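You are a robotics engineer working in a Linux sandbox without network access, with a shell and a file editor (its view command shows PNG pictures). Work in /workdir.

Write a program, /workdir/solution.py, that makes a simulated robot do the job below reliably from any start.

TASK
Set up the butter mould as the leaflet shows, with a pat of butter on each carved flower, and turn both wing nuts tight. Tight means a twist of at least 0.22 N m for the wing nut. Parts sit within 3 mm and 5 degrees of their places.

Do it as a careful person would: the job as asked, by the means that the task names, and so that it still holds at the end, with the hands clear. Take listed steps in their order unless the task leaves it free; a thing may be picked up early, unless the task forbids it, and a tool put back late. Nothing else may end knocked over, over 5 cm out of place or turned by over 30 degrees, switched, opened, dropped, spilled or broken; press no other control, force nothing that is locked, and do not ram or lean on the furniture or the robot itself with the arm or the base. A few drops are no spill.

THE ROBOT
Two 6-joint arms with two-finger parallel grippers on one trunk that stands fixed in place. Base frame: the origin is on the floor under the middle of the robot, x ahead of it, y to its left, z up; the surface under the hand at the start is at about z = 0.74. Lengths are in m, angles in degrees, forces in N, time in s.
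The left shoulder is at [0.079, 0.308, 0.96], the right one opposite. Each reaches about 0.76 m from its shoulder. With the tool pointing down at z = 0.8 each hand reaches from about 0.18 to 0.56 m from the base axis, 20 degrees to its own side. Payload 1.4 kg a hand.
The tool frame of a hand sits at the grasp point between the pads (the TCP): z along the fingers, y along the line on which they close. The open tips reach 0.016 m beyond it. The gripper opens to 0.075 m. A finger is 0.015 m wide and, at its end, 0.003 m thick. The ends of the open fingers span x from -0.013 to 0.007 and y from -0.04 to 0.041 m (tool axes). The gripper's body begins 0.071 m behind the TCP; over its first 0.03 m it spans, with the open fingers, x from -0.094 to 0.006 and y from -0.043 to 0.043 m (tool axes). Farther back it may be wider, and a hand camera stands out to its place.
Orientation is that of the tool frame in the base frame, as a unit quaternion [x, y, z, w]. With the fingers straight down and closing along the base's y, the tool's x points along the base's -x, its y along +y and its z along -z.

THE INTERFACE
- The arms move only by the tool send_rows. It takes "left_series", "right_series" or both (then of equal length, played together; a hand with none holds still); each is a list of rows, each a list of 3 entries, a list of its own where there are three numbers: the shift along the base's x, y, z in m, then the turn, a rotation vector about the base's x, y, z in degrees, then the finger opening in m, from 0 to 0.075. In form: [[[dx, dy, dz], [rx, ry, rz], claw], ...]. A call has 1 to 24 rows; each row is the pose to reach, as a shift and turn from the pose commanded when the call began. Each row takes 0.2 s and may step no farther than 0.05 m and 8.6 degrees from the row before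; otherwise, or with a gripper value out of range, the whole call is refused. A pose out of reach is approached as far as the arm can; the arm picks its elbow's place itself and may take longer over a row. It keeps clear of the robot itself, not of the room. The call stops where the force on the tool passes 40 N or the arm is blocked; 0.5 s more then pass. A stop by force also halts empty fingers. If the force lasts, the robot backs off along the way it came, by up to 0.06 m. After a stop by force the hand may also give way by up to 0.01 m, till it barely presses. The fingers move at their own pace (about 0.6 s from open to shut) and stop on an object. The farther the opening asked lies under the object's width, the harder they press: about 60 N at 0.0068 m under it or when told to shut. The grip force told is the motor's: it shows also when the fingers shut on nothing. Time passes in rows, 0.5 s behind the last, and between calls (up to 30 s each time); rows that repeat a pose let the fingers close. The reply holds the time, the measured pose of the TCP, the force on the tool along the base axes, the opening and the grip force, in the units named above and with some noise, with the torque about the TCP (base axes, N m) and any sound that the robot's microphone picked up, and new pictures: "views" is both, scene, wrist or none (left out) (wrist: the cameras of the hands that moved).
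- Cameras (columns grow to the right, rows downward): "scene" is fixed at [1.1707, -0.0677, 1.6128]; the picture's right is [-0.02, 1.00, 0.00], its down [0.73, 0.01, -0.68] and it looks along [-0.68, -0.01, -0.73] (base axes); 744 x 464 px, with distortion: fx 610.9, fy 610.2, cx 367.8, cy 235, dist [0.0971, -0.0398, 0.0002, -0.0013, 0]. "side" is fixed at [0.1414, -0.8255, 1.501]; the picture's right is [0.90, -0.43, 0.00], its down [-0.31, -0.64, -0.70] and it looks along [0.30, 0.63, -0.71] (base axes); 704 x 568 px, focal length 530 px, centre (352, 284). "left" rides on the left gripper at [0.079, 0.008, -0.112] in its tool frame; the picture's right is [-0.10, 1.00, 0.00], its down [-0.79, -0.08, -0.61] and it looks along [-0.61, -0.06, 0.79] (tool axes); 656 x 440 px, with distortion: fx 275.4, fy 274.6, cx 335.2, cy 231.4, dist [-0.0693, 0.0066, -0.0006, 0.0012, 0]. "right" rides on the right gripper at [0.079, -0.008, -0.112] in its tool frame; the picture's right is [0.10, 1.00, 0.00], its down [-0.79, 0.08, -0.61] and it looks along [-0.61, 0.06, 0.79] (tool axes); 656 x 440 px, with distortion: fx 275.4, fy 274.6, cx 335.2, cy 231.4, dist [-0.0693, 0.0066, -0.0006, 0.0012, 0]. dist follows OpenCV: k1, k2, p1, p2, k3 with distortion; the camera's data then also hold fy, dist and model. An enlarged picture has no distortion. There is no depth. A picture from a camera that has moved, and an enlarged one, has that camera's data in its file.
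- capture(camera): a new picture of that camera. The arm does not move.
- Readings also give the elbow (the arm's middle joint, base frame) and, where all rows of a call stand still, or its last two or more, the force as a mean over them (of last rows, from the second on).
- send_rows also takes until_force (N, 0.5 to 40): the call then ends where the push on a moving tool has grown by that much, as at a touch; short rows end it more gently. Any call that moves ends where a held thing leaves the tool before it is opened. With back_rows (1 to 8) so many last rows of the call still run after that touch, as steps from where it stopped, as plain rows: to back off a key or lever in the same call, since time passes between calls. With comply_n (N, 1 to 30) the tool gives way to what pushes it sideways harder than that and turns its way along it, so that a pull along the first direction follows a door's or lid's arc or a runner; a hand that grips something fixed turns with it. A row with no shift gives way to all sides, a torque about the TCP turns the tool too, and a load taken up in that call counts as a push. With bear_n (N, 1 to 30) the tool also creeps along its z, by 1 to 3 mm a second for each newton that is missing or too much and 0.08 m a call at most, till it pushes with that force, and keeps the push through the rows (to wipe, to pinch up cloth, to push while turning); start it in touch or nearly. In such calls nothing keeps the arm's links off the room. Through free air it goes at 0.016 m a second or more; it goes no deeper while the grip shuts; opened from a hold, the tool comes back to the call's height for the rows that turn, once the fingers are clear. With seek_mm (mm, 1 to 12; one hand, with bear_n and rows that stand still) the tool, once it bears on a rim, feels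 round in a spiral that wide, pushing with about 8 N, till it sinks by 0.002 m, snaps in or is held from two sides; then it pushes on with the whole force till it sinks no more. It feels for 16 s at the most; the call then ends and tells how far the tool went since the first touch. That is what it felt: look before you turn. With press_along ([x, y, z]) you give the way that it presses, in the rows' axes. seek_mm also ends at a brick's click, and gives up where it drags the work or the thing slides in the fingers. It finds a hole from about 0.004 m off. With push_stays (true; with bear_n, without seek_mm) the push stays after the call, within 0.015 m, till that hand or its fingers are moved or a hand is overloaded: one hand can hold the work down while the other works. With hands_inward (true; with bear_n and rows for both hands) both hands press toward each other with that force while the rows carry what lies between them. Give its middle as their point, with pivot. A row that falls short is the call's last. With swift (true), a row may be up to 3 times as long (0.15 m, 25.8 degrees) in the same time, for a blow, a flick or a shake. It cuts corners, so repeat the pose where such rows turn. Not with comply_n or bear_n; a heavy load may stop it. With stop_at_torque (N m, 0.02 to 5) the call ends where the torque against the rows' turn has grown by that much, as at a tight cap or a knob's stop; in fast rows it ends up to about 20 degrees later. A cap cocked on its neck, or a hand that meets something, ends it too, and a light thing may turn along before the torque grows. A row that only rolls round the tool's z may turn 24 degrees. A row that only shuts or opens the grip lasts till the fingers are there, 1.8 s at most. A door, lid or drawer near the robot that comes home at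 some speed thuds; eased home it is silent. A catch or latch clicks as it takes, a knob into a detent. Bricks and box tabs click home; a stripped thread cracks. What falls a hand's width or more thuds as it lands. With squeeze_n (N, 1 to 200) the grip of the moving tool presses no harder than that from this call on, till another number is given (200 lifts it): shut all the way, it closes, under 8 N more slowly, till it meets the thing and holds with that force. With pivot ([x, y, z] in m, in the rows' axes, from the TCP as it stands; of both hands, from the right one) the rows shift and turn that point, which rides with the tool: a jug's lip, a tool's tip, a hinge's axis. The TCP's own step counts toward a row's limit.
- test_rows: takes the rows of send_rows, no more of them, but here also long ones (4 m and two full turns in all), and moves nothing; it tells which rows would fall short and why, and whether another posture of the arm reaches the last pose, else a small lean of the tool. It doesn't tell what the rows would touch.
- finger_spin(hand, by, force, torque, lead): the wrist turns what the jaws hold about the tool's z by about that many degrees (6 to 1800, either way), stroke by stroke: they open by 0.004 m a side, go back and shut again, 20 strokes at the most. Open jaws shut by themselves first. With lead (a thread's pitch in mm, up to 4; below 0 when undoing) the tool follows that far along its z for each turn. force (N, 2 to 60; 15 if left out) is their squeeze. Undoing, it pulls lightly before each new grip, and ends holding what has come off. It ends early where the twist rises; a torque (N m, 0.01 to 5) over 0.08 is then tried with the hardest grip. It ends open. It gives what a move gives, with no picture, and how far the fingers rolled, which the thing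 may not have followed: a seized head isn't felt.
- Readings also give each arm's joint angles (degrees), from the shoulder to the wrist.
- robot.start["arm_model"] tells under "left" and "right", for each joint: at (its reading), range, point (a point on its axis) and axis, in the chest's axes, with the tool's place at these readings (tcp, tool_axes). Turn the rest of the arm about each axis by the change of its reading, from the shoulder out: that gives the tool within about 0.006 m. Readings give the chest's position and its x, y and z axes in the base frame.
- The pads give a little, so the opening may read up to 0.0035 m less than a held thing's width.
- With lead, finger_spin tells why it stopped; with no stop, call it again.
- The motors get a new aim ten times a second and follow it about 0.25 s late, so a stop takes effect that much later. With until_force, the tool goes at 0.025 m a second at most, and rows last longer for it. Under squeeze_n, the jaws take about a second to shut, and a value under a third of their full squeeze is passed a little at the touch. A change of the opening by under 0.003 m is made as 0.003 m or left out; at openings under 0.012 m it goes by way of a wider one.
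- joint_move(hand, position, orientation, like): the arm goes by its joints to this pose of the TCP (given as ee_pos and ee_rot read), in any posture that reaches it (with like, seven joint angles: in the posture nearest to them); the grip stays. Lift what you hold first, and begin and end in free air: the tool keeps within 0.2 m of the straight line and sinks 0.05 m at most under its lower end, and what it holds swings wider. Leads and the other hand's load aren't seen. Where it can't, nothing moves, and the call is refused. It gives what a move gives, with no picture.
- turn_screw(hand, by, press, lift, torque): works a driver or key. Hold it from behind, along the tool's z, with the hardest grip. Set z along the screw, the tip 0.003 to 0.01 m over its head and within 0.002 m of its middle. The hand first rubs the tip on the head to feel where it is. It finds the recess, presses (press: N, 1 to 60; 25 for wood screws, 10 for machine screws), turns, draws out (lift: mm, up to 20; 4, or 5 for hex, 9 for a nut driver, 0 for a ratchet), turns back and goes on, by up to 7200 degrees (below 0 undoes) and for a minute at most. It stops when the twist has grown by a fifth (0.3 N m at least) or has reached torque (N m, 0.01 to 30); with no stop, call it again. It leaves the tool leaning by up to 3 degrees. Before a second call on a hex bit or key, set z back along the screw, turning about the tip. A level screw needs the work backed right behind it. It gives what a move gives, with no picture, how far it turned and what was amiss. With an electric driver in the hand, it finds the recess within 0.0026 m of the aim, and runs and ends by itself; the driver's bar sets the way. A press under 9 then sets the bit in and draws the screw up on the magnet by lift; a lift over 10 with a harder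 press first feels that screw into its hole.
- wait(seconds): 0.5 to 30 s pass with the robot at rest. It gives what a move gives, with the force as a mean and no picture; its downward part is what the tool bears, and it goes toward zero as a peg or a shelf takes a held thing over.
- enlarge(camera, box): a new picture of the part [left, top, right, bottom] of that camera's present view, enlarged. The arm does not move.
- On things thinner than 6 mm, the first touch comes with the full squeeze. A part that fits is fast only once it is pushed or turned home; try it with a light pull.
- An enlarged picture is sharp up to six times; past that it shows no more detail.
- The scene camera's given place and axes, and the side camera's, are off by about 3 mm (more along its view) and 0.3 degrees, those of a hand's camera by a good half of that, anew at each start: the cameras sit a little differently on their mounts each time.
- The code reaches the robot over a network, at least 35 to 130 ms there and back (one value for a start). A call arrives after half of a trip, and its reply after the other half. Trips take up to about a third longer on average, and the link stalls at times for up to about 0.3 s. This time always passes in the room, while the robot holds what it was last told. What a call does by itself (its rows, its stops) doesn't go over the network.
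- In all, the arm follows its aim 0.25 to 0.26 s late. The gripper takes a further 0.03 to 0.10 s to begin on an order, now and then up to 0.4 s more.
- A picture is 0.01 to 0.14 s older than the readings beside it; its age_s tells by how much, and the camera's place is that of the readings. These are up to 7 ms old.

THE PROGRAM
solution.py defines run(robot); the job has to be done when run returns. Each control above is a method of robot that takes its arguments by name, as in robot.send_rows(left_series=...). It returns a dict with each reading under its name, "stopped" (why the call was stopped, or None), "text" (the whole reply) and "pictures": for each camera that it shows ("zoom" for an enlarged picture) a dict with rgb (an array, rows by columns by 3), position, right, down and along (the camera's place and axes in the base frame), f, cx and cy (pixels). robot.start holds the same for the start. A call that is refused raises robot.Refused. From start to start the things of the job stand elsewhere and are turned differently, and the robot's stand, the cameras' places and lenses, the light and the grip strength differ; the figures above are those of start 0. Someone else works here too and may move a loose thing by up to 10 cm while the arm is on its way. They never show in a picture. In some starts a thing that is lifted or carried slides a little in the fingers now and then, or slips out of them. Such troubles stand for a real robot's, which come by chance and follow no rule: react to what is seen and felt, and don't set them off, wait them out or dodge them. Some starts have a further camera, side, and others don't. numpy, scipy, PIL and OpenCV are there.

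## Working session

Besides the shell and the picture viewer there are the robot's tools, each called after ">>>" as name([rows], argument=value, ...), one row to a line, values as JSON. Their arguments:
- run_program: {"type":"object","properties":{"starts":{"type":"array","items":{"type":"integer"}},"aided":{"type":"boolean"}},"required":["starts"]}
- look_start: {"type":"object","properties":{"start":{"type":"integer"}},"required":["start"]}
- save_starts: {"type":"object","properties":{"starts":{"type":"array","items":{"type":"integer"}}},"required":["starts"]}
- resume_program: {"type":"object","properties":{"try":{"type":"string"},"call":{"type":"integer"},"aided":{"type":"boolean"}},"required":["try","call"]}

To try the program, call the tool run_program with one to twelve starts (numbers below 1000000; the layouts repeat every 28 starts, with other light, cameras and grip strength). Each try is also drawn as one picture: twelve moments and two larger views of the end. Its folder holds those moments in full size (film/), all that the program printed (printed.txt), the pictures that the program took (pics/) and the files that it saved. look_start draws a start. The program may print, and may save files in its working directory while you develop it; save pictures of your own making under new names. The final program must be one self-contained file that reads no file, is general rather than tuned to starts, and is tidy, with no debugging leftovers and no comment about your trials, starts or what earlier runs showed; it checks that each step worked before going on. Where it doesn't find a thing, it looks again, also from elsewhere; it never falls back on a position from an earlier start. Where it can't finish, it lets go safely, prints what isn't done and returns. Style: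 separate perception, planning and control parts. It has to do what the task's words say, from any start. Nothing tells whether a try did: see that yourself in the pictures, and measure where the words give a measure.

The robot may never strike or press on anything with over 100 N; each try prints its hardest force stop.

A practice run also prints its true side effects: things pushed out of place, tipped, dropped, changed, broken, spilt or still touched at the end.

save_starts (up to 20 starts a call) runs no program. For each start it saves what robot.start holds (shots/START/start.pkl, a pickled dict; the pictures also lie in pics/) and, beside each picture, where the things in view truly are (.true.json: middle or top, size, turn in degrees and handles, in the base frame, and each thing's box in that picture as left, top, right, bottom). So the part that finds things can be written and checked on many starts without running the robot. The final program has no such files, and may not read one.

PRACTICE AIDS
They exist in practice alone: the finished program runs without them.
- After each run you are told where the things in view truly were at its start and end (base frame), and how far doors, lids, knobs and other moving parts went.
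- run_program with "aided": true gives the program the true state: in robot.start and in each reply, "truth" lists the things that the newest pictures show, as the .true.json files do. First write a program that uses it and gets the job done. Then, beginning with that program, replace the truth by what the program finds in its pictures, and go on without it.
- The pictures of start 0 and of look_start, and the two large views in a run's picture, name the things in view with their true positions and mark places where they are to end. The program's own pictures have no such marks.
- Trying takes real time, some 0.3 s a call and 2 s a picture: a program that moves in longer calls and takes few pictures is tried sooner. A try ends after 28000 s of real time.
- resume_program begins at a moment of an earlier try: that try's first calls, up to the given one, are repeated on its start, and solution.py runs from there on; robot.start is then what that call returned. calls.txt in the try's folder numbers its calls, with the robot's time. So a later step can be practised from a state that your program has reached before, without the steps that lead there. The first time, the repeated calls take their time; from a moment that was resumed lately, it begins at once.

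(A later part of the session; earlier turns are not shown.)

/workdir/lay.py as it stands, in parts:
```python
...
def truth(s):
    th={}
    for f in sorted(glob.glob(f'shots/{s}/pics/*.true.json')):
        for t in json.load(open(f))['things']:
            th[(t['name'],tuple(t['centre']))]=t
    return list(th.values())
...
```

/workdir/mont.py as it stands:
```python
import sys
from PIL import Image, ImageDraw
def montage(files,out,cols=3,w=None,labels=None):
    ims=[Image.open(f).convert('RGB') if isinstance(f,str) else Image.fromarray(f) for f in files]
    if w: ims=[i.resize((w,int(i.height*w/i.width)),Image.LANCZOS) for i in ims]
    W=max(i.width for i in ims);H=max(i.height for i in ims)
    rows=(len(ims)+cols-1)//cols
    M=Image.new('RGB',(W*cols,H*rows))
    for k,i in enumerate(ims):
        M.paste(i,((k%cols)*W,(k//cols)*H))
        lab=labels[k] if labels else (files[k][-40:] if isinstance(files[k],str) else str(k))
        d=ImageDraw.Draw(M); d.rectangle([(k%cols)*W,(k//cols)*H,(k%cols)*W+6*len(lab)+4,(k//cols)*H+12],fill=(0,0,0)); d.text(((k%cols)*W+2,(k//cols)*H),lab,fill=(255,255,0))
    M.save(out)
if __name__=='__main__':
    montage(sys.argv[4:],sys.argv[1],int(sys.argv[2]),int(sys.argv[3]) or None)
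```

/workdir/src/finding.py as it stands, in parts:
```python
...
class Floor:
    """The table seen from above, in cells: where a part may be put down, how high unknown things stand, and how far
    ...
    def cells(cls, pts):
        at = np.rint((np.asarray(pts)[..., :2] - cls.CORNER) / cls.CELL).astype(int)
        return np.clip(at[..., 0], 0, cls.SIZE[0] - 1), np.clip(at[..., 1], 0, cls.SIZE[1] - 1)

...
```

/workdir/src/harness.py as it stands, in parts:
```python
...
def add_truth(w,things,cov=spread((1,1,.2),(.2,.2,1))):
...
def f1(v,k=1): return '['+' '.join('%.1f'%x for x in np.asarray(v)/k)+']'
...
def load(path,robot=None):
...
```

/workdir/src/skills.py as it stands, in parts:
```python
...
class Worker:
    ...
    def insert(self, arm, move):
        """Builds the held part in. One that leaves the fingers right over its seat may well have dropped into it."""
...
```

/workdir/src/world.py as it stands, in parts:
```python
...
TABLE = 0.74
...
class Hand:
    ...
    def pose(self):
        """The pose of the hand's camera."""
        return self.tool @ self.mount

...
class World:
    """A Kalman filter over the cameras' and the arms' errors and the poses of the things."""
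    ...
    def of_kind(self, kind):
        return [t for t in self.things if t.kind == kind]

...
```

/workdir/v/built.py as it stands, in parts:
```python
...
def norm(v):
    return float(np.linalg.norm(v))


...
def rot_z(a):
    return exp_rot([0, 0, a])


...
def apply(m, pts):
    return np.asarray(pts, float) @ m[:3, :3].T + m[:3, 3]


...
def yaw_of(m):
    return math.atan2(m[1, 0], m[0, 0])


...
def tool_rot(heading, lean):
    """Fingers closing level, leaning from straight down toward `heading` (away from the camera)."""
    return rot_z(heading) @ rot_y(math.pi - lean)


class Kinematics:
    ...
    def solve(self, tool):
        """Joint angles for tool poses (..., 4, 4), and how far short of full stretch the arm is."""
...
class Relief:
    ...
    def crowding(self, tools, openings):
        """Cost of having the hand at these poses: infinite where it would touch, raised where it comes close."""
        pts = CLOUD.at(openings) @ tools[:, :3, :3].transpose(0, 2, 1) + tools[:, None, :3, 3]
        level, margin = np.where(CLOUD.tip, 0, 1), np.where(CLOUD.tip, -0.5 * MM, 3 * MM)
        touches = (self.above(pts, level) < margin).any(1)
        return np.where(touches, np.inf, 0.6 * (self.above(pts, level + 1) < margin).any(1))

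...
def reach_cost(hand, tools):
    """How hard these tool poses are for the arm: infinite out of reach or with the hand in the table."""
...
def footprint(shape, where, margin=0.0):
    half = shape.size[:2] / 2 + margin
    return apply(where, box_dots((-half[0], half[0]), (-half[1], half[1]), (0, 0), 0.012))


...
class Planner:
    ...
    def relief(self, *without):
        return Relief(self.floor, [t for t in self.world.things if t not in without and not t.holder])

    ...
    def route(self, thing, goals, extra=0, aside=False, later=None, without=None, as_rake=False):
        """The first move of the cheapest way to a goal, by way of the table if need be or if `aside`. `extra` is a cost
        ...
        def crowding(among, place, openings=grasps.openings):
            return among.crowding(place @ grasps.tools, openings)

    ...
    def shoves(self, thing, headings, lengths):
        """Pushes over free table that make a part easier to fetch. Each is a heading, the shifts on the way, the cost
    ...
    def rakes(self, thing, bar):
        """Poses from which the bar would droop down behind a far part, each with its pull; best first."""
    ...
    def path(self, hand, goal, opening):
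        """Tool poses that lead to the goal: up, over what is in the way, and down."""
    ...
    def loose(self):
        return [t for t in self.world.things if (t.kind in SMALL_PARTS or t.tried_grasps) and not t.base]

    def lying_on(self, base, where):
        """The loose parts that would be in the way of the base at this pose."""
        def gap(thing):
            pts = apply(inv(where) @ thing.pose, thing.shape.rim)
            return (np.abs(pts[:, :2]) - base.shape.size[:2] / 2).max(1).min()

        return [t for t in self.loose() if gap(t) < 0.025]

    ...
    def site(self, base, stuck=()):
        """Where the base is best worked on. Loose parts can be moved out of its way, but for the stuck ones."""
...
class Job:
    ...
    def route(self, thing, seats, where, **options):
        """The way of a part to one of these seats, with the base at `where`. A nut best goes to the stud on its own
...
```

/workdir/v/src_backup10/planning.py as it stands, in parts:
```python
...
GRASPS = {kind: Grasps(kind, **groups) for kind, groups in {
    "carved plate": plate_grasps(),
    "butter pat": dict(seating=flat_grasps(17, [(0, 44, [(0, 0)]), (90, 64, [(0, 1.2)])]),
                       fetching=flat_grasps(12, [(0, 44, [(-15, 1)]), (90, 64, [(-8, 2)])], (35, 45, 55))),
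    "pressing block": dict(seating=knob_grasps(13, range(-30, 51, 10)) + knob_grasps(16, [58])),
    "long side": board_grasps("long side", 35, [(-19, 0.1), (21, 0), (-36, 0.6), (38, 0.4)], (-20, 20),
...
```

View /tmp/m.png

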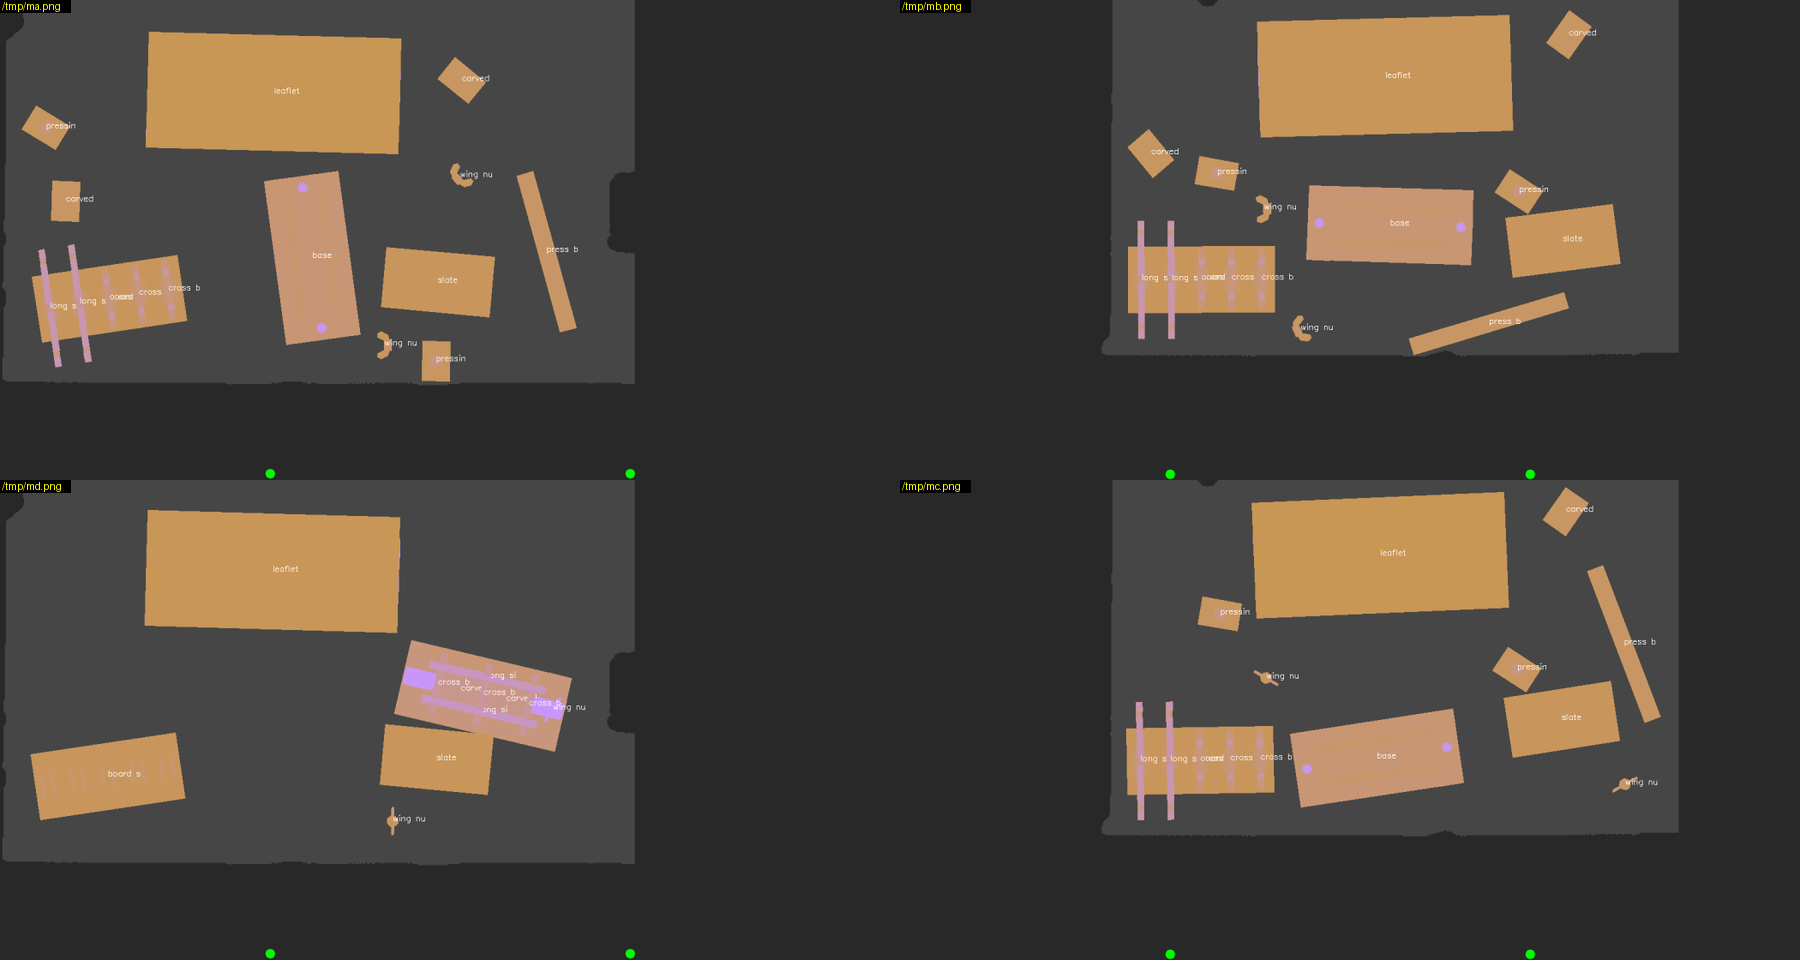

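```bash
cd /workdir; cat > t_s2.py <<'E'
import sys; sys.path.insert(0,'/workdir/src')
from harness import *
for p in ('runs/080_start23/ck/012.pkl','runs/080_start23/ck/100.pkl'):
    job=load(p); P=job.planner; w=job.world
    t=max(w.of_kind('carved plate'),key=lambda t:t.pose[0,3]); bar=w.of_kind('press bar')[0]
    print(f1(t.pose[:3,3],MM),yaw_of(t.pose)/DEG)
    inward = math.atan2(*min((hand.kin.foot - t.centre for hand in P.hands), key=norm)[1::-1])
    for h,way,c,a in P.shoves(t,inward + np.arange(-40, 41, 10) * DEG, (0.07, 0.1, 0.13)): print('  shove',round((h-inward)/DEG),round(norm(way[-1]),2),round(float(c),1),round(a,1))
    R=P.rakes(t,bar); print(len(R))
    for place,pull in R[:12]:
        m=P.route(bar,[place,place@pose(rot_z(math.pi))],as_rake=True)
        G=GRASPS['press bar']; tools=np.array([place,place@pose(rot_z(math.pi))])[:,None]@G.tools
        ok=np.abs(G.tools[:,0,3])>.1
        print('  ',f1(pull,MM),m and round(m.cost,1),f1(P.hands[1].kin.solve(tools[0][ok])[1],MM),f1(reach_cost(P.hands[1],tools[0][ok])), f1(P.relief(bar).crowding(tools[0][ok],G.widths[ok])))
h=P.hands[0]
for d in np.arange(.15,.56,.02):
    T=[pose(tool_rot(0,0),(h.kin.foot[0]+d,h.kin.foot[1],TABLE+z)) for z in (.12,.16,.19)]
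    print('%.2f'%d,f1(reach_cost(h,np.array(T))),f1(h.kin.solve(np.array(T))[1],MM))
E
python t_s2.py; cat src/control.py
```

```text
[791.9 -365.0 740.0] 144.8255340676403
  shove -30 0.07 1.6 inf
  shove -20 0.07 0.7 inf
  shove -20 0.1 1.8 inf
  shove -10 0.07 0.2 inf
  shove -10 0.1 0.4 inf
  shove -10 0.13 1.1 12.9
  shove 0 0.07 0.0 inf
  shove 0 0.1 0.0 inf
  shove 0 0.13 0.0 2.6
  shove 10 0.07 0.0 10.7
  shove 10 0.1 0.0 2.6
  shove 10 0.13 0.0 1.1
  shove 20 0.07 0.0 3.8
  shove 20 0.1 0.0 2.7
  shove 20 0.13 0.0 1.2
  shove 30 0.07 0.0 3.2
  shove 30 0.1 0.0 2.8
  shove 30 0.13 0.0 1.2
  shove 40 0.07 0.0 3.3
  shove 40 0.1 0.0 2.9
  shove 40 0.13 0.0 1.5
20
   [-117.9 -54.8 0.0] None [-112.2 -77.8 -42.6 -17.8 3.4 -368.6 -403.3 -434.6 -454.3 -469.4] [inf inf inf inf 12.3 inf inf inf inf inf] [0.0 0.0 0.0 0.0 0.0 0.0 0.0 0.0 0.0 0.0]
   [-106.6 -74.4 0.0] None [-125.9 -97.6 -68.7 -48.4 -30.9 -351.8 -384.3 -414.0 -432.8 -447.4] [inf inf inf inf inf inf inf inf inf inf] [0.0 0.0 0.0 0.0 0.0 0.0 0.0 0.0 0.0 0.0]
   [-129.5 -11.2 0.0] 16.9 [-96.2 -54.4 -11.5 18.5 43.9 -388.2 -425.3 -458.6 -479.2 -495.0] [inf inf inf 10.2 0.2 inf inf inf inf inf] [0.0 0.0 0.0 0.0 0.0 0.0 0.0 0.0 0.0 0.0]
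   [-129.5 11.5 0.0] 16.3 [-93.8 -51.0 -7.2 23.5 49.4 -390.3 -427.7 -461.2 -481.9 -497.8] [inf inf inf 9.5 0.2 inf inf inf inf inf] [0.0 0.0 0.0 0.0 0.0 0.0 0.0 0.0 0.0 0.0]
   [-125.6 -33.5 0.0] 18.9 [-102.4 -63.4 -23.4 4.6 28.4 -380.9 -417.1 -449.6 -469.9 -485.5] [inf inf inf 12.1 8.9 inf inf inf inf inf] [0.0 0.0 0.0 0.0 0.0 0.0 0.0 0.0 0.0 0.0]
   [-82.0 -57.3 0.0] None [-125.9 -97.6 -68.7 -48.4 -30.9 -351.8 -384.3 -414.0 -432.8 -447.4] [inf inf inf inf inf inf inf inf inf inf] [0.0 0.0 0.0 0.0 0.0 0.0 0.0 0.0 0.0 0.0]
   [-90.7 -42.1 0.0] None [-112.2 -77.8 -42.6 -17.8 3.4 -368.6 -403.3 -434.6 -454.3 -469.4] [inf inf inf inf 12.3 inf inf inf inf inf] [0.0 0.0 0.0 0.0 0.0 0.0 0.0 0.0 0.0 0.0]
   [-99.6 -8.6 0.0] 16.9 [-96.2 -54.4 -11.5 18.5 43.9 -388.2 -425.3 -458.6 -479.2 -495.0] [inf inf inf 10.2 0.2 inf inf inf inf inf] [0.0 0.0 0.0 0.0 0.0 0.0 0.0 0.0 0.0 0.0]
   [-96.6 -25.8 0.0] 18.9 [-102.4 -63.4 -23.4 4.6 28.4 -380.9 -417.1 -449.6 -469.9 -485.5] [inf inf inf 12.1 8.9 inf inf inf inf inf] [0.0 0.0 0.0 0.0 0.0 0.0 0.0 0.0 0.0 0.0]
   [-57.4 -40.1 0.0] None [-125.9 -97.6 -68.7 -48.4 -30.9 -351.8 -384.3 -414.0 -432.8 -447.4] [inf inf inf inf inf inf inf inf inf inf] [0.0 0.0 0.0 0.0 0.0 0.0 0.0 0.0 0.0 0.0]
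   [-63.5 -29.5 0.0] None [-112.2 -77.8 -42.6 -17.8 3.4 -368.6 -403.3 -434.6 -454.3 -469.4] [inf inf inf inf 12.3 inf inf inf inf inf] [0.0 0.0 0.0 0.0 0.0 0.0 0.0 0.0 0.0 0.0]
   [-67.6 -18.0 0.0] 18.9 [-102.4 -63.4 -23.4 4.6 28.4 -380.9 -417.1 -449.6 -469.9 -485.5] [inf inf inf 12.1 8.9 inf inf inf inf inf] [0.0 0.0 0.0 0.0 0.0 0.0 0.0 0.0 0.0 0.0]
[797.2 -359.8 740.0] 145.0607915200609
  shove -40 0.07 2.0 inf
  shove -30 0.07 1.2 inf
  shove -20 0.07 0.6 inf
  shove -20 0.1 1.4 inf
  shove -10 0.07 0.2 inf
  shove -10 0.1 0.6 inf
  shove -10 0.13 0.8 14.5
  shove 0 0.07 0.6 inf
  shove 0 0.1 1.9 13.2
  shove 10 0.07 1.3 14.6
  shove 20 0.07 inf inf
9
   [-96.8 25.3 0.0] 14.0 [-99.8 -58.0 -15.1 15.0 40.3 -391.9 -429.0 -462.3 -482.9 -498.7] [inf inf inf 10.7 7.5 inf inf inf inf inf] [0.0 0.0 0.0 0.0 0.0 0.0 0.0 inf inf inf]
   [-125.8 32.8 0.0] 14.0 [-99.8 -58.0 -15.1 15.0 40.3 -391.9 -429.0 -462.3 -482.9 -498.7] [inf inf inf 10.7 7.5 inf inf inf inf inf] [0.0 0.0 0.0 0.0 0.0 0.0 0.0 inf inf inf]
   [-67.7 17.7 0.0] 14.0 [-99.8 -58.0 -15.1 15.0 40.3 -391.9 -429.0 -462.3 -482.9 -498.7] [inf inf inf 10.7 7.5 inf inf inf inf inf] [0.0 0.0 0.0 0.0 0.0 0.0 0.0 inf inf inf]
   [-63.6 29.2 0.0] 15.9 [-105.0 -66.1 -26.1 1.9 25.7 -383.5 -419.7 -452.3 -472.6 -488.1] [inf inf inf 12.5 9.2 inf inf inf inf inf] [0.0 0.0 0.0 0.0 0.0 0.6 0.6 0.6 inf inf]
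   [-90.9 41.7 0.0] 15.9 [-105.0 -66.1 -26.1 1.9 25.7 -383.5 -419.7 -452.3 -472.6 -488.1] [inf inf inf 12.5 9.2 inf inf inf inf inf] [0.0 0.0 0.0 0.0 0.0 0.6 0.6 0.6 inf inf]
   [-57.6 39.8 0.0] None [-114.3 -80.0 -44.8 -20.1 1.1 -370.4 -405.1 -436.4 -456.1 -471.2] [inf inf inf inf 12.6 inf inf inf inf inf] [0.0 0.0 0.0 0.0 0.0 inf inf inf inf inf]
   [-69.8 5.7 0.0] 13.4 [-98.4 -55.6 -11.8 19.0 44.8 -395.1 -432.5 -466.0 -486.8 -502.7] [inf inf inf 10.1 0.2 inf inf inf inf inf] [0.0 0.0 0.0 0.0 0.0 0.0 0.0 0.0 0.0 0.0]
   [-99.7 8.1 0.0] 13.4 [-98.4 -55.6 -11.8 19.0 44.8 -395.1 -432.5 -466.0 -486.8 -502.7] [inf inf inf 10.1 0.2 inf inf inf inf inf] [0.0 0.0 0.0 0.0 0.0 0.0 0.0 0.0 0.0 0.0]
   [-69.7 -6.5 0.0] 14.1 [-100.8 -59.0 -16.1 14.0 39.3 -393.0 -430.1 -463.4 -484.0 -499.8] [inf inf inf 10.8 7.6 inf inf inf inf inf] [0.0 0.0 0.0 0.0 0.0 0.0 0.0 0.0 0.0 0.0]
0.15 [0.3 0.0 0.0] [292.7 265.6 243.2]
0.17 [0.1 0.0 0.0] [276.8 251.3 230.1]
0.19 [0.0 0.0 0.0] [260.3 236.3 216.1]
0.21 [0.0 0.0 0.0] [243.3 220.8 201.6]
0.23 [0.0 0.0 0.0] [226.0 204.7 186.4]
0.25 [0.0 0.0 0.0] [208.4 188.2 170.8]
0.27 [0.0 0.0 0.0] [190.4 171.3 154.7]
0.29 [0.0 0.0 0.0] [172.3 154.1 138.3]
0.31 [0.0 0.0 0.0] [153.9 136.6 121.5]
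0.33 [0.0 0.0 0.0] [135.4 118.9 104.4]
0.35 [0.0 0.0 0.0] [116.7 101.0 87.1]
0.37 [0.0 0.0 0.1] [98.0 82.9 69.6]
0.39 [0.0 0.0 0.4] [79.1 64.6 51.8]
0.41 [0.0 0.3 9.0] [60.1 46.2 33.9]
0.43 [7.4 9.5 12.4] [41.0 27.7 15.8]
0.45 [10.0 13.2 inf] [21.9 9.1 -2.4]
0.47 [14.1 inf inf] [2.7 -9.7 -20.7]
0.49 [inf inf inf] [-16.6 -28.5 -39.2]
0.51 [inf inf inf] [-35.9 -47.4 -57.7]
0.53 [inf inf inf] [-55.3 -66.4 -76.4]
0.55 [inf inf inf] [-74.7 -85.5 -95.1]
from planning import *

# ---------------------------------------------------------------- control

ROW_SHIFT, ROW_TURN, MAX_ROWS = 0.045, 8.4 * DEG, 24
CREEPS_BELOW = 36 * DEG  # With a straighter elbow the hand takes seconds to get to where it is read.


class Trouble(Exception):
    """A step did not go as planned; the job makes things safe, looks again and plans anew."""


class FellShort(Trouble):
    """The arm could not take a pose, and its call ended there."""


class Lag:
    """How far each joint comes to rest from its aim: friction against the last motion, and sag. Learnt on the way."""

    def __init__(self):
        self.state = np.column_stack([np.array([0.13, 0.3, 0.25, 0.12, 0.2, 0.15]), np.zeros(6)]) * DEG
        self.cov = np.tile(np.diag([0.12 * DEG, 0.2 * DEG]) ** 2, (6, 1, 1))

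    def lead(self, motion):
        return self.state[:, 0] * np.tanh(motion / (0.04 * DEG)) + self.state[:, 1]

    def learn(self, motion, travel, lag):
        self.cov[:, 0, 0] += (0.01 * DEG) ** 2
        self.cov[:, 1, 1] += (0.02 * DEG) ** 2 + (0.004 * travel) ** 2
        for j in np.flatnonzero(np.abs(motion) > 0.08 * DEG):
            row = np.array([np.sign(motion[j]), 1])
            gain = self.cov[j] @ row / (row @ self.cov[j] @ row + (0.06 * DEG) ** 2)
            self.state[j] += gain * np.clip(lag[j] - row @ self.state[j], -0.4 * DEG, 0.4 * DEG)
            self.cov[j] -= np.outer(gain, row @ self.cov[j])


def falls_short(reply):
    return "out of reach" in reply["text"]


def check(reply):
    if reply["stopped"]:
        raise Trouble(reply["stopped"])
    if falls_short(reply):
        raise FellShort("a pose is out of reach")


class Arm:
    """Moves one hand by true poses and looks through its camera."""

    def __init__(self, link, world, name):
        self.link, self.world, self.name = link, world, name
        self.hand = world.hands[name]
        self.kin, self.lag = self.hand.kin, Lag()
        self.aim = self.hand.reading.copy()
        self.opening = min(self.hand.width, OPEN)
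        self.picture = self.view = None
        self.adrift = self.gentle = False

    def rows(self, aims):
        return [[d.tolist(), (a / DEG).tolist(), self.opening] for d, a in (pose_gap(self.aim, p) for p in aims)]

    def update(self, reply, aim):
        ended = bool(reply["stopped"]) or falls_short(reply)
        self.aim = self.hand.reading.copy() if ended else aim
        self.adrift |= ended
        self.picture = reply["pictures"].get(self.name)

    def send(self, aims, opening=None, look=False, **options):
        """Plays these commanded poses. Returns whether the torque that was asked for stopped it."""
        if self.gentle and self.opening > 0:
            options.setdefault("squeeze_n", 200)
        self.gentle = options["squeeze_n"] < 8 if "squeeze_n" in options else self.gentle
        self.opening = self.opening if opening is None else float(np.clip(opening, 0, OPEN))
        alarms = 0
        while aims:
            part, aims = aims[:MAX_ROWS], aims[MAX_ROWS:]
            views = {"views": "wrist"} if look and not aims else {}
            reply = self.link.send_rows(**{self.name + "_series": self.rows(part)}, **views, **options)
            self.world.take_reading(reply)
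            self.update(reply, part[-1])
            stop = reply["stopped"] or ""
            if "torque grew" in stop:
                return True
            if self.hand.has_lost_load():
                raise Trouble("the part has left the fingers")
            if "left the tool" in stop and self.gentle and self.hand.squeeze > 1.5 and alarms < 4:  # It still holds.
                reached = min(range(len(part)), key=lambda i: norm(pose_gap(self.aim, part[i])[0]))
                aims, alarms = [between(self.aim, part[reached], 0.5)] + part[reached:] + aims, alarms + 1
            else:
                check(reply)
        return False

    def aims(self, tools, pace=1.0):
        """Commanded poses that take the tool through these true poses, straight in joint space, ahead by the lag."""
        aims, aimed, was = [self.aim], self.kin.solve(self.aim)[0], self.hand.joints_for(self.hand.tool)
        for tool, before in zip(tools, [None, *tools]):
            if tool is before:
                aims.append(aims[-1])
                continue
            q = self.hand.joints_for(tool)
            goal, count = q + self.lag.lead(q - was), 1
            while True:
                leg = [aims[-1]] + [self.kin.frames(aimed + (goal - aimed) * i / count)[2] for i in range(1, count + 1)]
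                gaps = [pose_gap(a, b) for a, b in zip(leg, leg[1:])]
                over = max(max(norm(d) / ROW_SHIFT, norm(a) / ROW_TURN) for d, a in gaps) / pace
                if over <= 1 or count > 200:
                    break
                count = max(count + 1, int(count * over))
            aims, aimed, was = aims + leg[1:], goal, q
        return aims[1:]

    def go(self, tools, opening=None, pace=1.0, free=True, **options):
        """Moves through these true poses; `free` says that nothing is touched on the way."""
        before = self.hand.joints_for(self.hand.tool)
        last = self.hand.joints_for(tools[-2]) if len(tools) > 1 else before
        aims = self.aims(tools, pace)
        settling = 14 if self.kin.solve(aims[-1])[0][2] < CREEPS_BELOW else 1
        stopped = self.send(aims + aims[-1:] * settling, opening, **options)
        if free and not stopped:
            now = self.hand.joints_for(self.hand.tool)
            motion = self.hand.joints_for(tools[-1]) - last if len(tools) > 1 else now - before
            likely = self.kin.frames(now + self.lag.lead(motion))[2]
            if self.adrift or (settling == 1 and norm(pose_gap(likely, self.aim)[0]) > 0.012):
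                self.aim, self.adrift = likely, False
            elif settling == 1:
                self.lag.learn(motion, np.abs(now - before).max(), self.kin.solve(self.aim)[0] - now)
        return stopped

    def straight(self, tool, step=0.015, start=None):
        """True poses on the straight way to this one, from where the tool is or from `start`."""
        start = self.hand.tool if start is None else start
        d, a = pose_gap(start, tool)
        count = max(1, math.ceil(max(norm(d) / step, norm(a) / (ROW_TURN * 0.9))))
        return [between(start, tool, i / count) for i in range(1, count + 1)]

    def grip(self, opening, rows=1, **options):
        return self.send([self.aim] * rows, opening, **options)

    def rest(self):
        self.send([self.aim] * 2, look=True)

    def look(self):
        """Fits the model to the picture from where the hand now is."""
        self.view = View(self.picture or self.link.capture(camera=self.name)["pictures"][self.name])
        self.picture = None
        self.world.observe(self.view, self.hand)


def go_together(paths, opening=None, **options):
    """Takes the arms through their true poses, row by row."""
    for arm in paths:
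        arm.opening = arm.opening if opening is None else opening
    aims = {arm: arm.aims(tools) for arm, tools in paths.items()}
    count = max(map(len, aims.values()))
    aims = {arm: [rows[len(rows) * i // count] for i in range(count)] + rows[-1:] for arm, rows in aims.items()}
    for first in range(0, count + 1, MAX_ROWS):
        parts = {arm: rows[first:first + MAX_ROWS] for arm, rows in aims.items()}
        reply = next(iter(aims)).link.send_rows(**{arm.name + "_series": arm.rows(p) for arm, p in parts.items()}, **options)
        next(iter(aims)).world.take_reading(reply)
        for arm, part in parts.items():
            arm.update(reply, part[-1])
        check(reply)
```

>>> save_starts(starts=[20,21,22,23])

```text
shots/20: start.pkl, pics/000_scene.true.json, pics/000_right.true.json, pics/000_left.true.json, pics/000_side.true.json
shots/21: start.pkl, pics/000_scene.true.json, pics/000_right.true.json, pics/000_left.true.json, pics/000_side.true.json
shots/22: start.pkl, pics/000_scene.true.json, pics/000_right.true.json, pics/000_left.true.json, pics/000_side.true.json
shots/23: start.pkl, pics/000_scene.true.json, pics/000_right.true.json, pics/000_left.true.json, pics/000_side.true.json
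```

>>> save_starts(starts=[24,25,26,27])

```text
shots/24: start.pkl, pics/000_scene.true.json, pics/000_right.true.json, pics/000_left.true.json, pics/000_side.true.json
shots/25: start.pkl, pics/000_scene.true.json, pics/000_right.true.json, pics/000_left.true.json, pics/000_side.true.json
shots/26: start.pkl, pics/000_scene.true.json, pics/000_right.true.json, pics/000_left.true.json, pics/000_side.true.json
shots/27: start.pkl, pics/000_scene.true.json, pics/000_right.true.json, pics/000_left.true.json, pics/000_side.true.json
```

```bash
cd /workdir; cat lay.py; cp -r src v/src_backup11; ls shots; ls v | head -80; ls sv
```

```text
import json,glob,pickle,numpy as np,sys
def truth(s):
    th={}
    for f in sorted(glob.glob(f'shots/{s}/pics/*.true.json')):
        for t in json.load(open(f))['things']:
            th[(t['name'],tuple(t['centre']))]=t
    return list(th.values())
if __name__=='__main__':
  for s in range(20):
    d=pickle.load(open(f'shots/{s}/start.pkl','rb'))
    print('==',s,'cams',list(d['pictures']), 'scene',d['pictures']['scene']['position'], d['pictures']['scene']['f'], d['pictures']['scene']['rgb'].shape,'hand f',d['pictures']['left']['f'],d['pictures']['left']['rgb'].shape,'chest',d['chest position'], d['left_ee_pos'], d['right_ee_pos'])
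    th=sorted(truth(s),key=lambda t:t['name'])
    print('; '.join(f"{t['name']} {t['centre'][0]:.2f},{t['centre'][1]:.2f},{t['centre'][2]:.3f} y{t['yaw']:.0f}"+(f" t{t['tilt']}" if t['tilt'] else '') for t in th if t['name'] not in('cross board','long side')))
0
1
10
11
12
13
14
15
16
17
18
19
2
20
21
22
23
24
25
26
27
3
4
5
6
7
8
9
a.png
b.png
beam.png
built.py
col.pkl
err.txt
fl00.png
fl01.png
fl04.png
fl06.png
fl07.png
fl09.png
fl10.png
fl11.png
fl13.png
fl15.png
fl16.png
fl17.png
fl18.png
guard.pkl
m.png
m2.png
m3.png
o1
o2
p1.txt
p2.txt
pat
src_backup1
src_backup10
src_backup11
src_backup2
src_backup3
src_backup4
src_backup5
src_backup6
src_backup7
src_backup8
src_backup9
top.png
w0.pkl
w1.pkl
w10.pkl
w11.pkl
w13.pkl
w15.pkl
w16.pkl
w17.pkl
w18.pkl
w4.pkl
w6.pkl
w7.pkl
w9.pkl
039_start0.pkl
039_start5.pkl
061_start13.pkl
061_start18.pkl
062_start29.pkl
062_start30.pkl
062_start40.pkl
062_start43.pkl
063_start19.pkl
063_start34.pkl
063_start36.pkl
063_start4.pkl
064_start31.pkl
064_start35.pkl
064_start37.pkl
064_start38.pkl
```

```bash
cd /workdir; (timeout 500 python t_plan2.py 24 25 2>&1 | tr -d '\n' | sed 's/s\(2[0-9] \)/s\n\1/g' > /tmp/p1.txt &) ; timeout 500 python t_plan2.py 26 27 2>&1 | tr -d '\n' | sed 's/s\(2[0-9] \)/s\n\1/g' > /tmp/p2.txt; sleep 5; cat /tmp/p1.txt; echo; cat /tmp/p2.txt; python mont.py /tmp/m.png 2 900 shots/24/pics/000_scene.png shots/25/pics/000_scene.png shots/26/pics/000_scene.png shots/27/pics/000_scene.png
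```

```text
24 ~prr(9,0.0)    left 10.3 [505.2 196.2 749.0] 1 -> [540.0 300.0 749.0] 57 51~wil_(-9,0.1)    left 6.4 [540.0 300.0 749.0] 1 -> [540.0 300.0 743.9] 45 94~wil(-9,0.2)    left 2.9 [540.0 300.0 740.0] 0 -> [520.0 240.0 740.0] 96 71~wil(20,0.0)    right 3.8 [527.6 -277.7 749.0] 1 -> [380.0 -480.0 743.9] 155 106~wir(29,0.0) BASE [350.0 -45.0] -90 (0.0, 'gap 102', '0s') .~cal!(40,0.1) .....crL29:1.1 ...prR40:0.9 .   right 0.0 [380.0 -480.0 740.0] 0 -> [350.0 -163.0 858.0] 125 159.   left 0.0 [520.0 240.0 740.0] 0 -> [350.0 73.0 858.0] 70 137.7s
25    right 5.0 [321.9 -53.7 749.0] 1 -> [340.0 200.0 743.9] 210 108~wir(-9,0.4)    right 5.3 [428.4 -113.5 749.0] 1 -> [400.0 -280.0 743.9] 63 206~wir(-9,0.0) RAKE ca l c3.9 picklean 40 along 121 spare 50/114 pull [-69.2 -10.7] BASE [395.0 -60.0] -100 (0.0, 'gap 105', '0s') .caL20:10.4 ....crL29:2.1 ...prL40:0.7 .   right 0.0 [400.0 -280.0 740.0] 0 -> [374.5 -176.2 858.0] 152 160.   left 0.3 [340.0 200.0 740.0] 0 -> [415.5 56.2 858.0] 203 78.3s
26    right 7.4 [293.5 -75.6 749.0] 1 -> [400.0 -460.0 749.0] 124 173~wir_(-19,0.0)    left 11.6 [519.4 274.8 749.0] 1 -> [540.0 280.0 749.0] 97 65~wil_(15,0.0)    left 7.5 [540.0 280.0 749.0] 1 -> [580.0 60.0 743.9] 76 81~wil(-9,0.0)    left 3.7 [580.0 60.0 740.0] 0 -> [540.0 280.0 740.0] 51 57~wil(40,0.1)    right 3.1 [400.0 -460.0 749.0] 1 -> [400.0 -460.0 743.9] 122 240~wir(-9,0.0) BASE [350.0 15.0] -90 (0.0, 'gap 97', '0s') caR29:1.2 ~cal!(27,0.0) ...........   right 0.0 [400.0 -460.0 740.0] 0 -> [350.0 -103.0 858.0] 122 145.   left 0.1 [540.0 280.0 740.0] 0 -> [350.0 133.0 858.0] 58 162.7s
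27 ~prr(9,0.0)    left 3.4 [402.9 125.0 749.0] 1 -> [520.0 180.0 743.9] 70 228~wil(-9,0.0)    left 8.0 [425.8 25.4 749.0] 1 -> [500.0 320.0 749.0] 83 94~wil_(15,0.0)    left 4.4 [500.0 320.0 749.0] 1 -> [300.0 -200.0 743.9] 88 133~wil(-9,0.0) BASE [350.0 30.0] 90 (0.051, 'gap 89', '0s') ..........prR40:0.9 .   right 0.0 [300.0 -200.0 740.0] 0 -> [350.0 -88.0 858.0] 234 136.   left 0.1 [520.0 180.0 740.0] 0 -> [350.0 148.0 858.0] 61 170.4s
```

View /tmp/m.png

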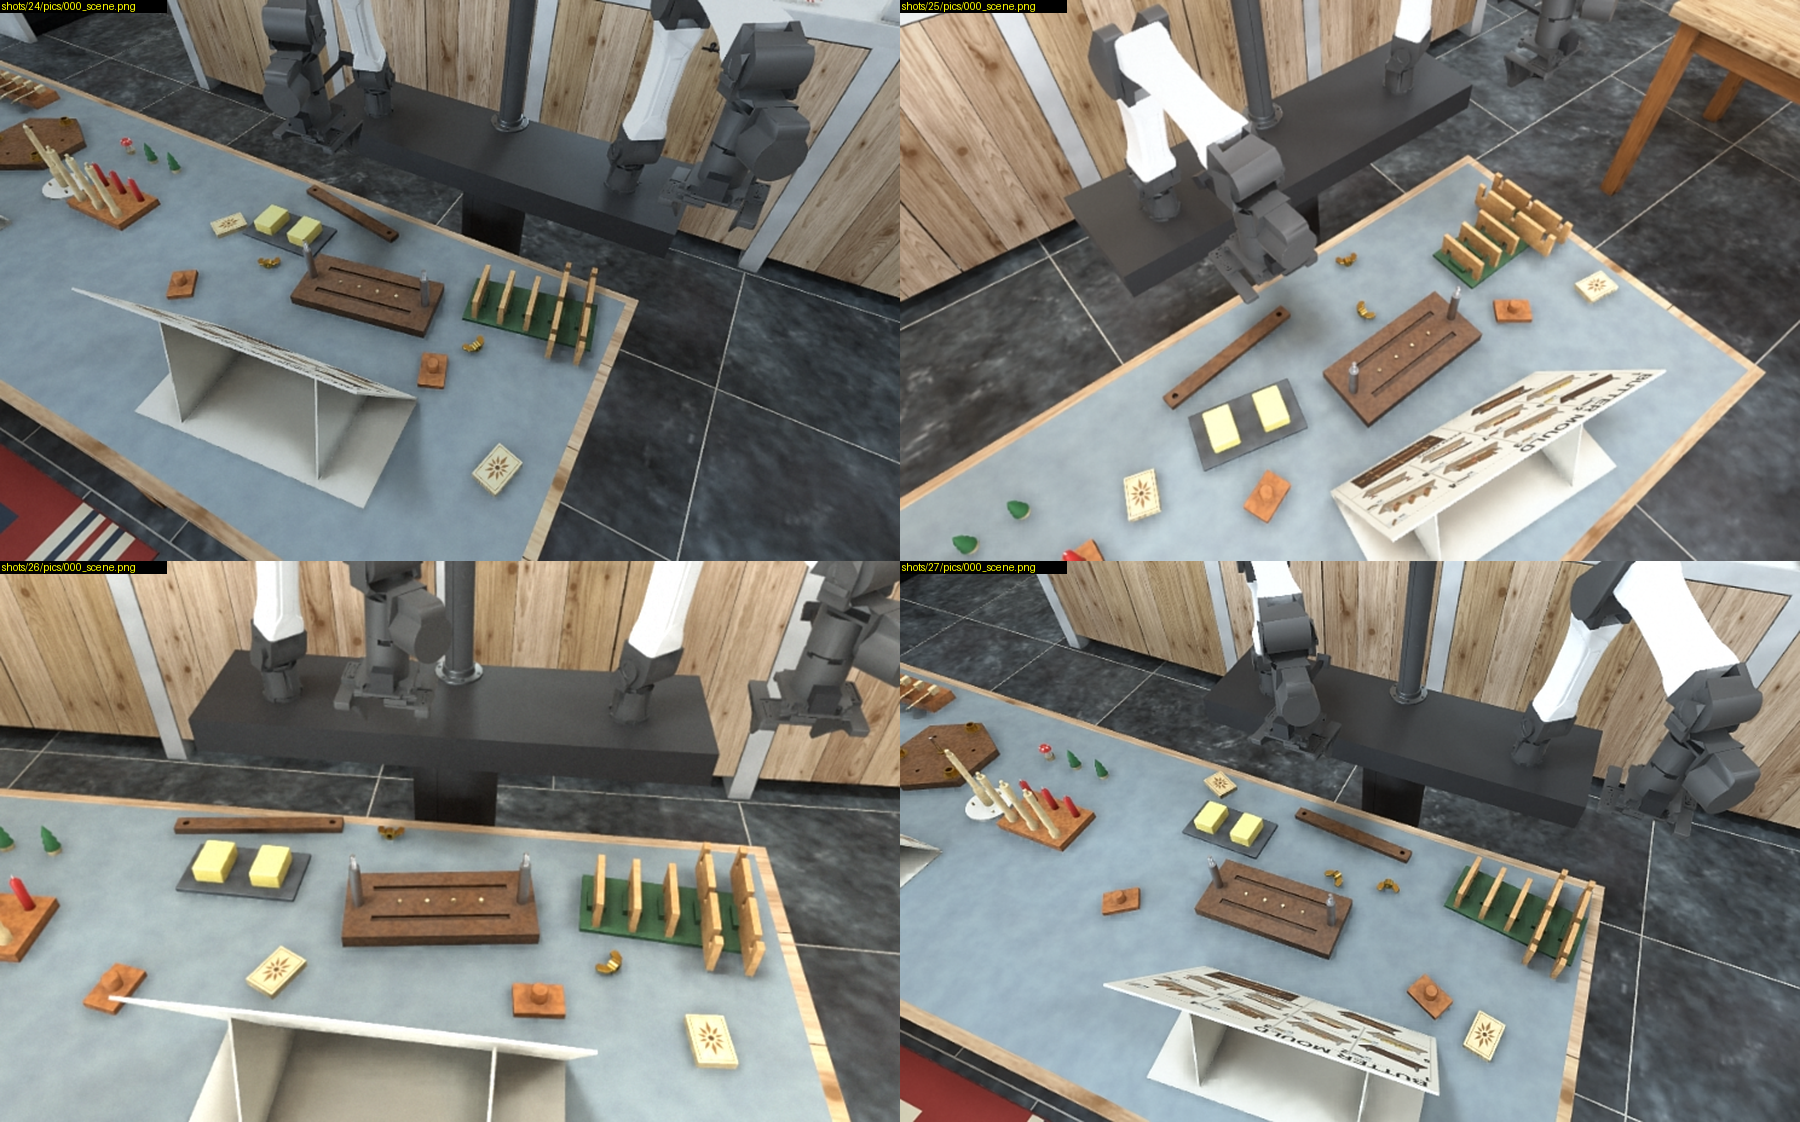

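```bash
cd /workdir; cat > t_site.py <<'E'
import sys,glob; sys.path.insert(0,'/workdir/src')
from harness import *
from lay import truth
def world_for(s):
    fs=[f for f in sorted(glob.glob('runs/*/ck/01[0-9].pkl')) if int(f.split('start')[1].split('/')[0])%28==s and int(f[5:8])>=61]
    for f in sorted(fs,key=lambda f:(-int(f[5:8]),f)):
        try:
            job=load(f)
            if job.site is None and job.base is not None: return job.world,job.planner,f
        except Exception as e: pass
    st=pickle.load(open(f'shots/{s}/start.pkl','rb')); w=World(st); fl=add_truth(w,truth(s)); P=Planner(w); P.floor=fl
    return w,P,'truth'
if __name__=='__main__':
  for s in range(28):
    w,P,f=world_for(s); t0=time.time(); b=w.of_kind('base')[0]; S=P.site(b); dt=time.time()-t0
    d=[min(norm((apply(S,[k*STUD,0,0])-h.kin.foot)[:2]) for h in P.hands) for k in (-1,1)]
    room=P.relief(b,*P.loose()).room()[Floor.cells(footprint(b.shape,S))].min()
    print(s,f[5:16],f1(S[:2,3],MM),round(yaw_of(S)/DEG)%180,'d',f1(d,MM),'room %.0f'%(room/MM),[t.kind[:6] for t in P.lying_on(b,S)],'%.1fs'%dt)
E
python t_site.py | tee /tmp/site0.txt
```

```text
0  [320.0 -30.0] 90 d [335.5 301.3] room 15 ['pressi', 'pressi'] 0.5s
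1 076_start57 [380.0 90.0] 100 d [436.9 313.9] room 35 ['wing n', 'wing n'] 0.3s
2 076_start58 [305.0 15.0] 90 d [314.3 296.4] room 30 ['press '] 0.5s
3 075_start59 [380.0 0.0] 90 d [368.0 368.1] room 44 ['wing n', 'wing n'] 0.2s
4 063_start4/ [440.0 30.0] 100 d [391.0 454.0] room 29 ['pressi'] 0.6s
5 075_start89 [350.0 45.0] 90 d [368.3 320.7] room 45 [] 0.2s
6 063_start34 [365.0 75.0] 90 d [398.9 323.2] room 42 ['pressi', 'wing n', 'wing n'] 0.3s
7 066_start63 [365.0 -60.0] 90 d [328.6 389.5] room 40 ['wing n', 'press ', 'wing n', 'pressi'] 0.4s
8 063_start36 [365.0 15.0] 90 d [363.1 347.7] room 44 ['wing n', 'pressi'] 0.3s
9 066_start65 [395.0 0.0] 90 d [381.2 381.3] room 38 [] 0.3s
10 066_start66 [365.0 45.0] 90 d [380.1 334.4] room 36 ['wing n', 'wing n'] 0.3s
11  [410.0 15.0] 100 d [370.2 420.5] room 42 ['wing n', 'wing n'] 0.6s
12 075_start68 [425.0 15.0] 70 d [383.4 441.2] room 25 [] 0.5s
13 075_start69 [455.0 15.0] 90 d [441.3 428.9] room 30 ['pressi', 'wing n'] 1.1s
14 066_start42 [365.0 -45.0] 90 d [334.3 380.1] room 36 ['wing n'] 0.4s
15 062_start43 [380.0 15.0] 100 d [343.9 394.5] room 36 ['pressi', 'wing n', 'wing n'] 0.3s
16 076_start72 [380.0 -60.0] 90 d [342.4 401.1] room 34 ['wing n', 'wing n'] 0.3s
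17 076_start73 [410.0 15.0] 90 d [401.5 387.7] room 34 ['wing n'] 0.7s
18 061_start18 [365.0 90.0] 90 d [408.7 318.6] room 38 ['wing n', 'pressi'] 0.7s
19 063_start19 [380.0 45.0] 100 d [410.2 329.9] room 39 [] 0.3s
20 080_start20 [395.0 -60.0] 90 d [356.4 413.2] room 19 ['pressi', 'wing n'] 0.9s
21 080_start21 [365.0 15.0] 90 d [363.0 347.8] room 50 [] 0.1s
22 080_start22 [500.0 -60.0] 80 d [437.3 520.9] room 13 ['press ', 'wing n'] 1.4s
23 080_start23 [380.0 -45.0] 100 d [367.7 376.9] room 26 ['wing n'] 0.6s
24  [350.0 -45.0] 90 d [368.4 320.6] room 22 ['press '] 0.6s
25  [395.0 -60.0] 80 d [430.9 337.9] room 21 ['wing n', 'wing n'] 0.4s
26  [350.0 15.0] 90 d [334.7 350.7] room 50 ['wing n'] 0.2s
27  [350.0 30.0] 90 d [359.2 327.5] room 42 ['press ', 'wing n', 'wing n'] 0.3s
```

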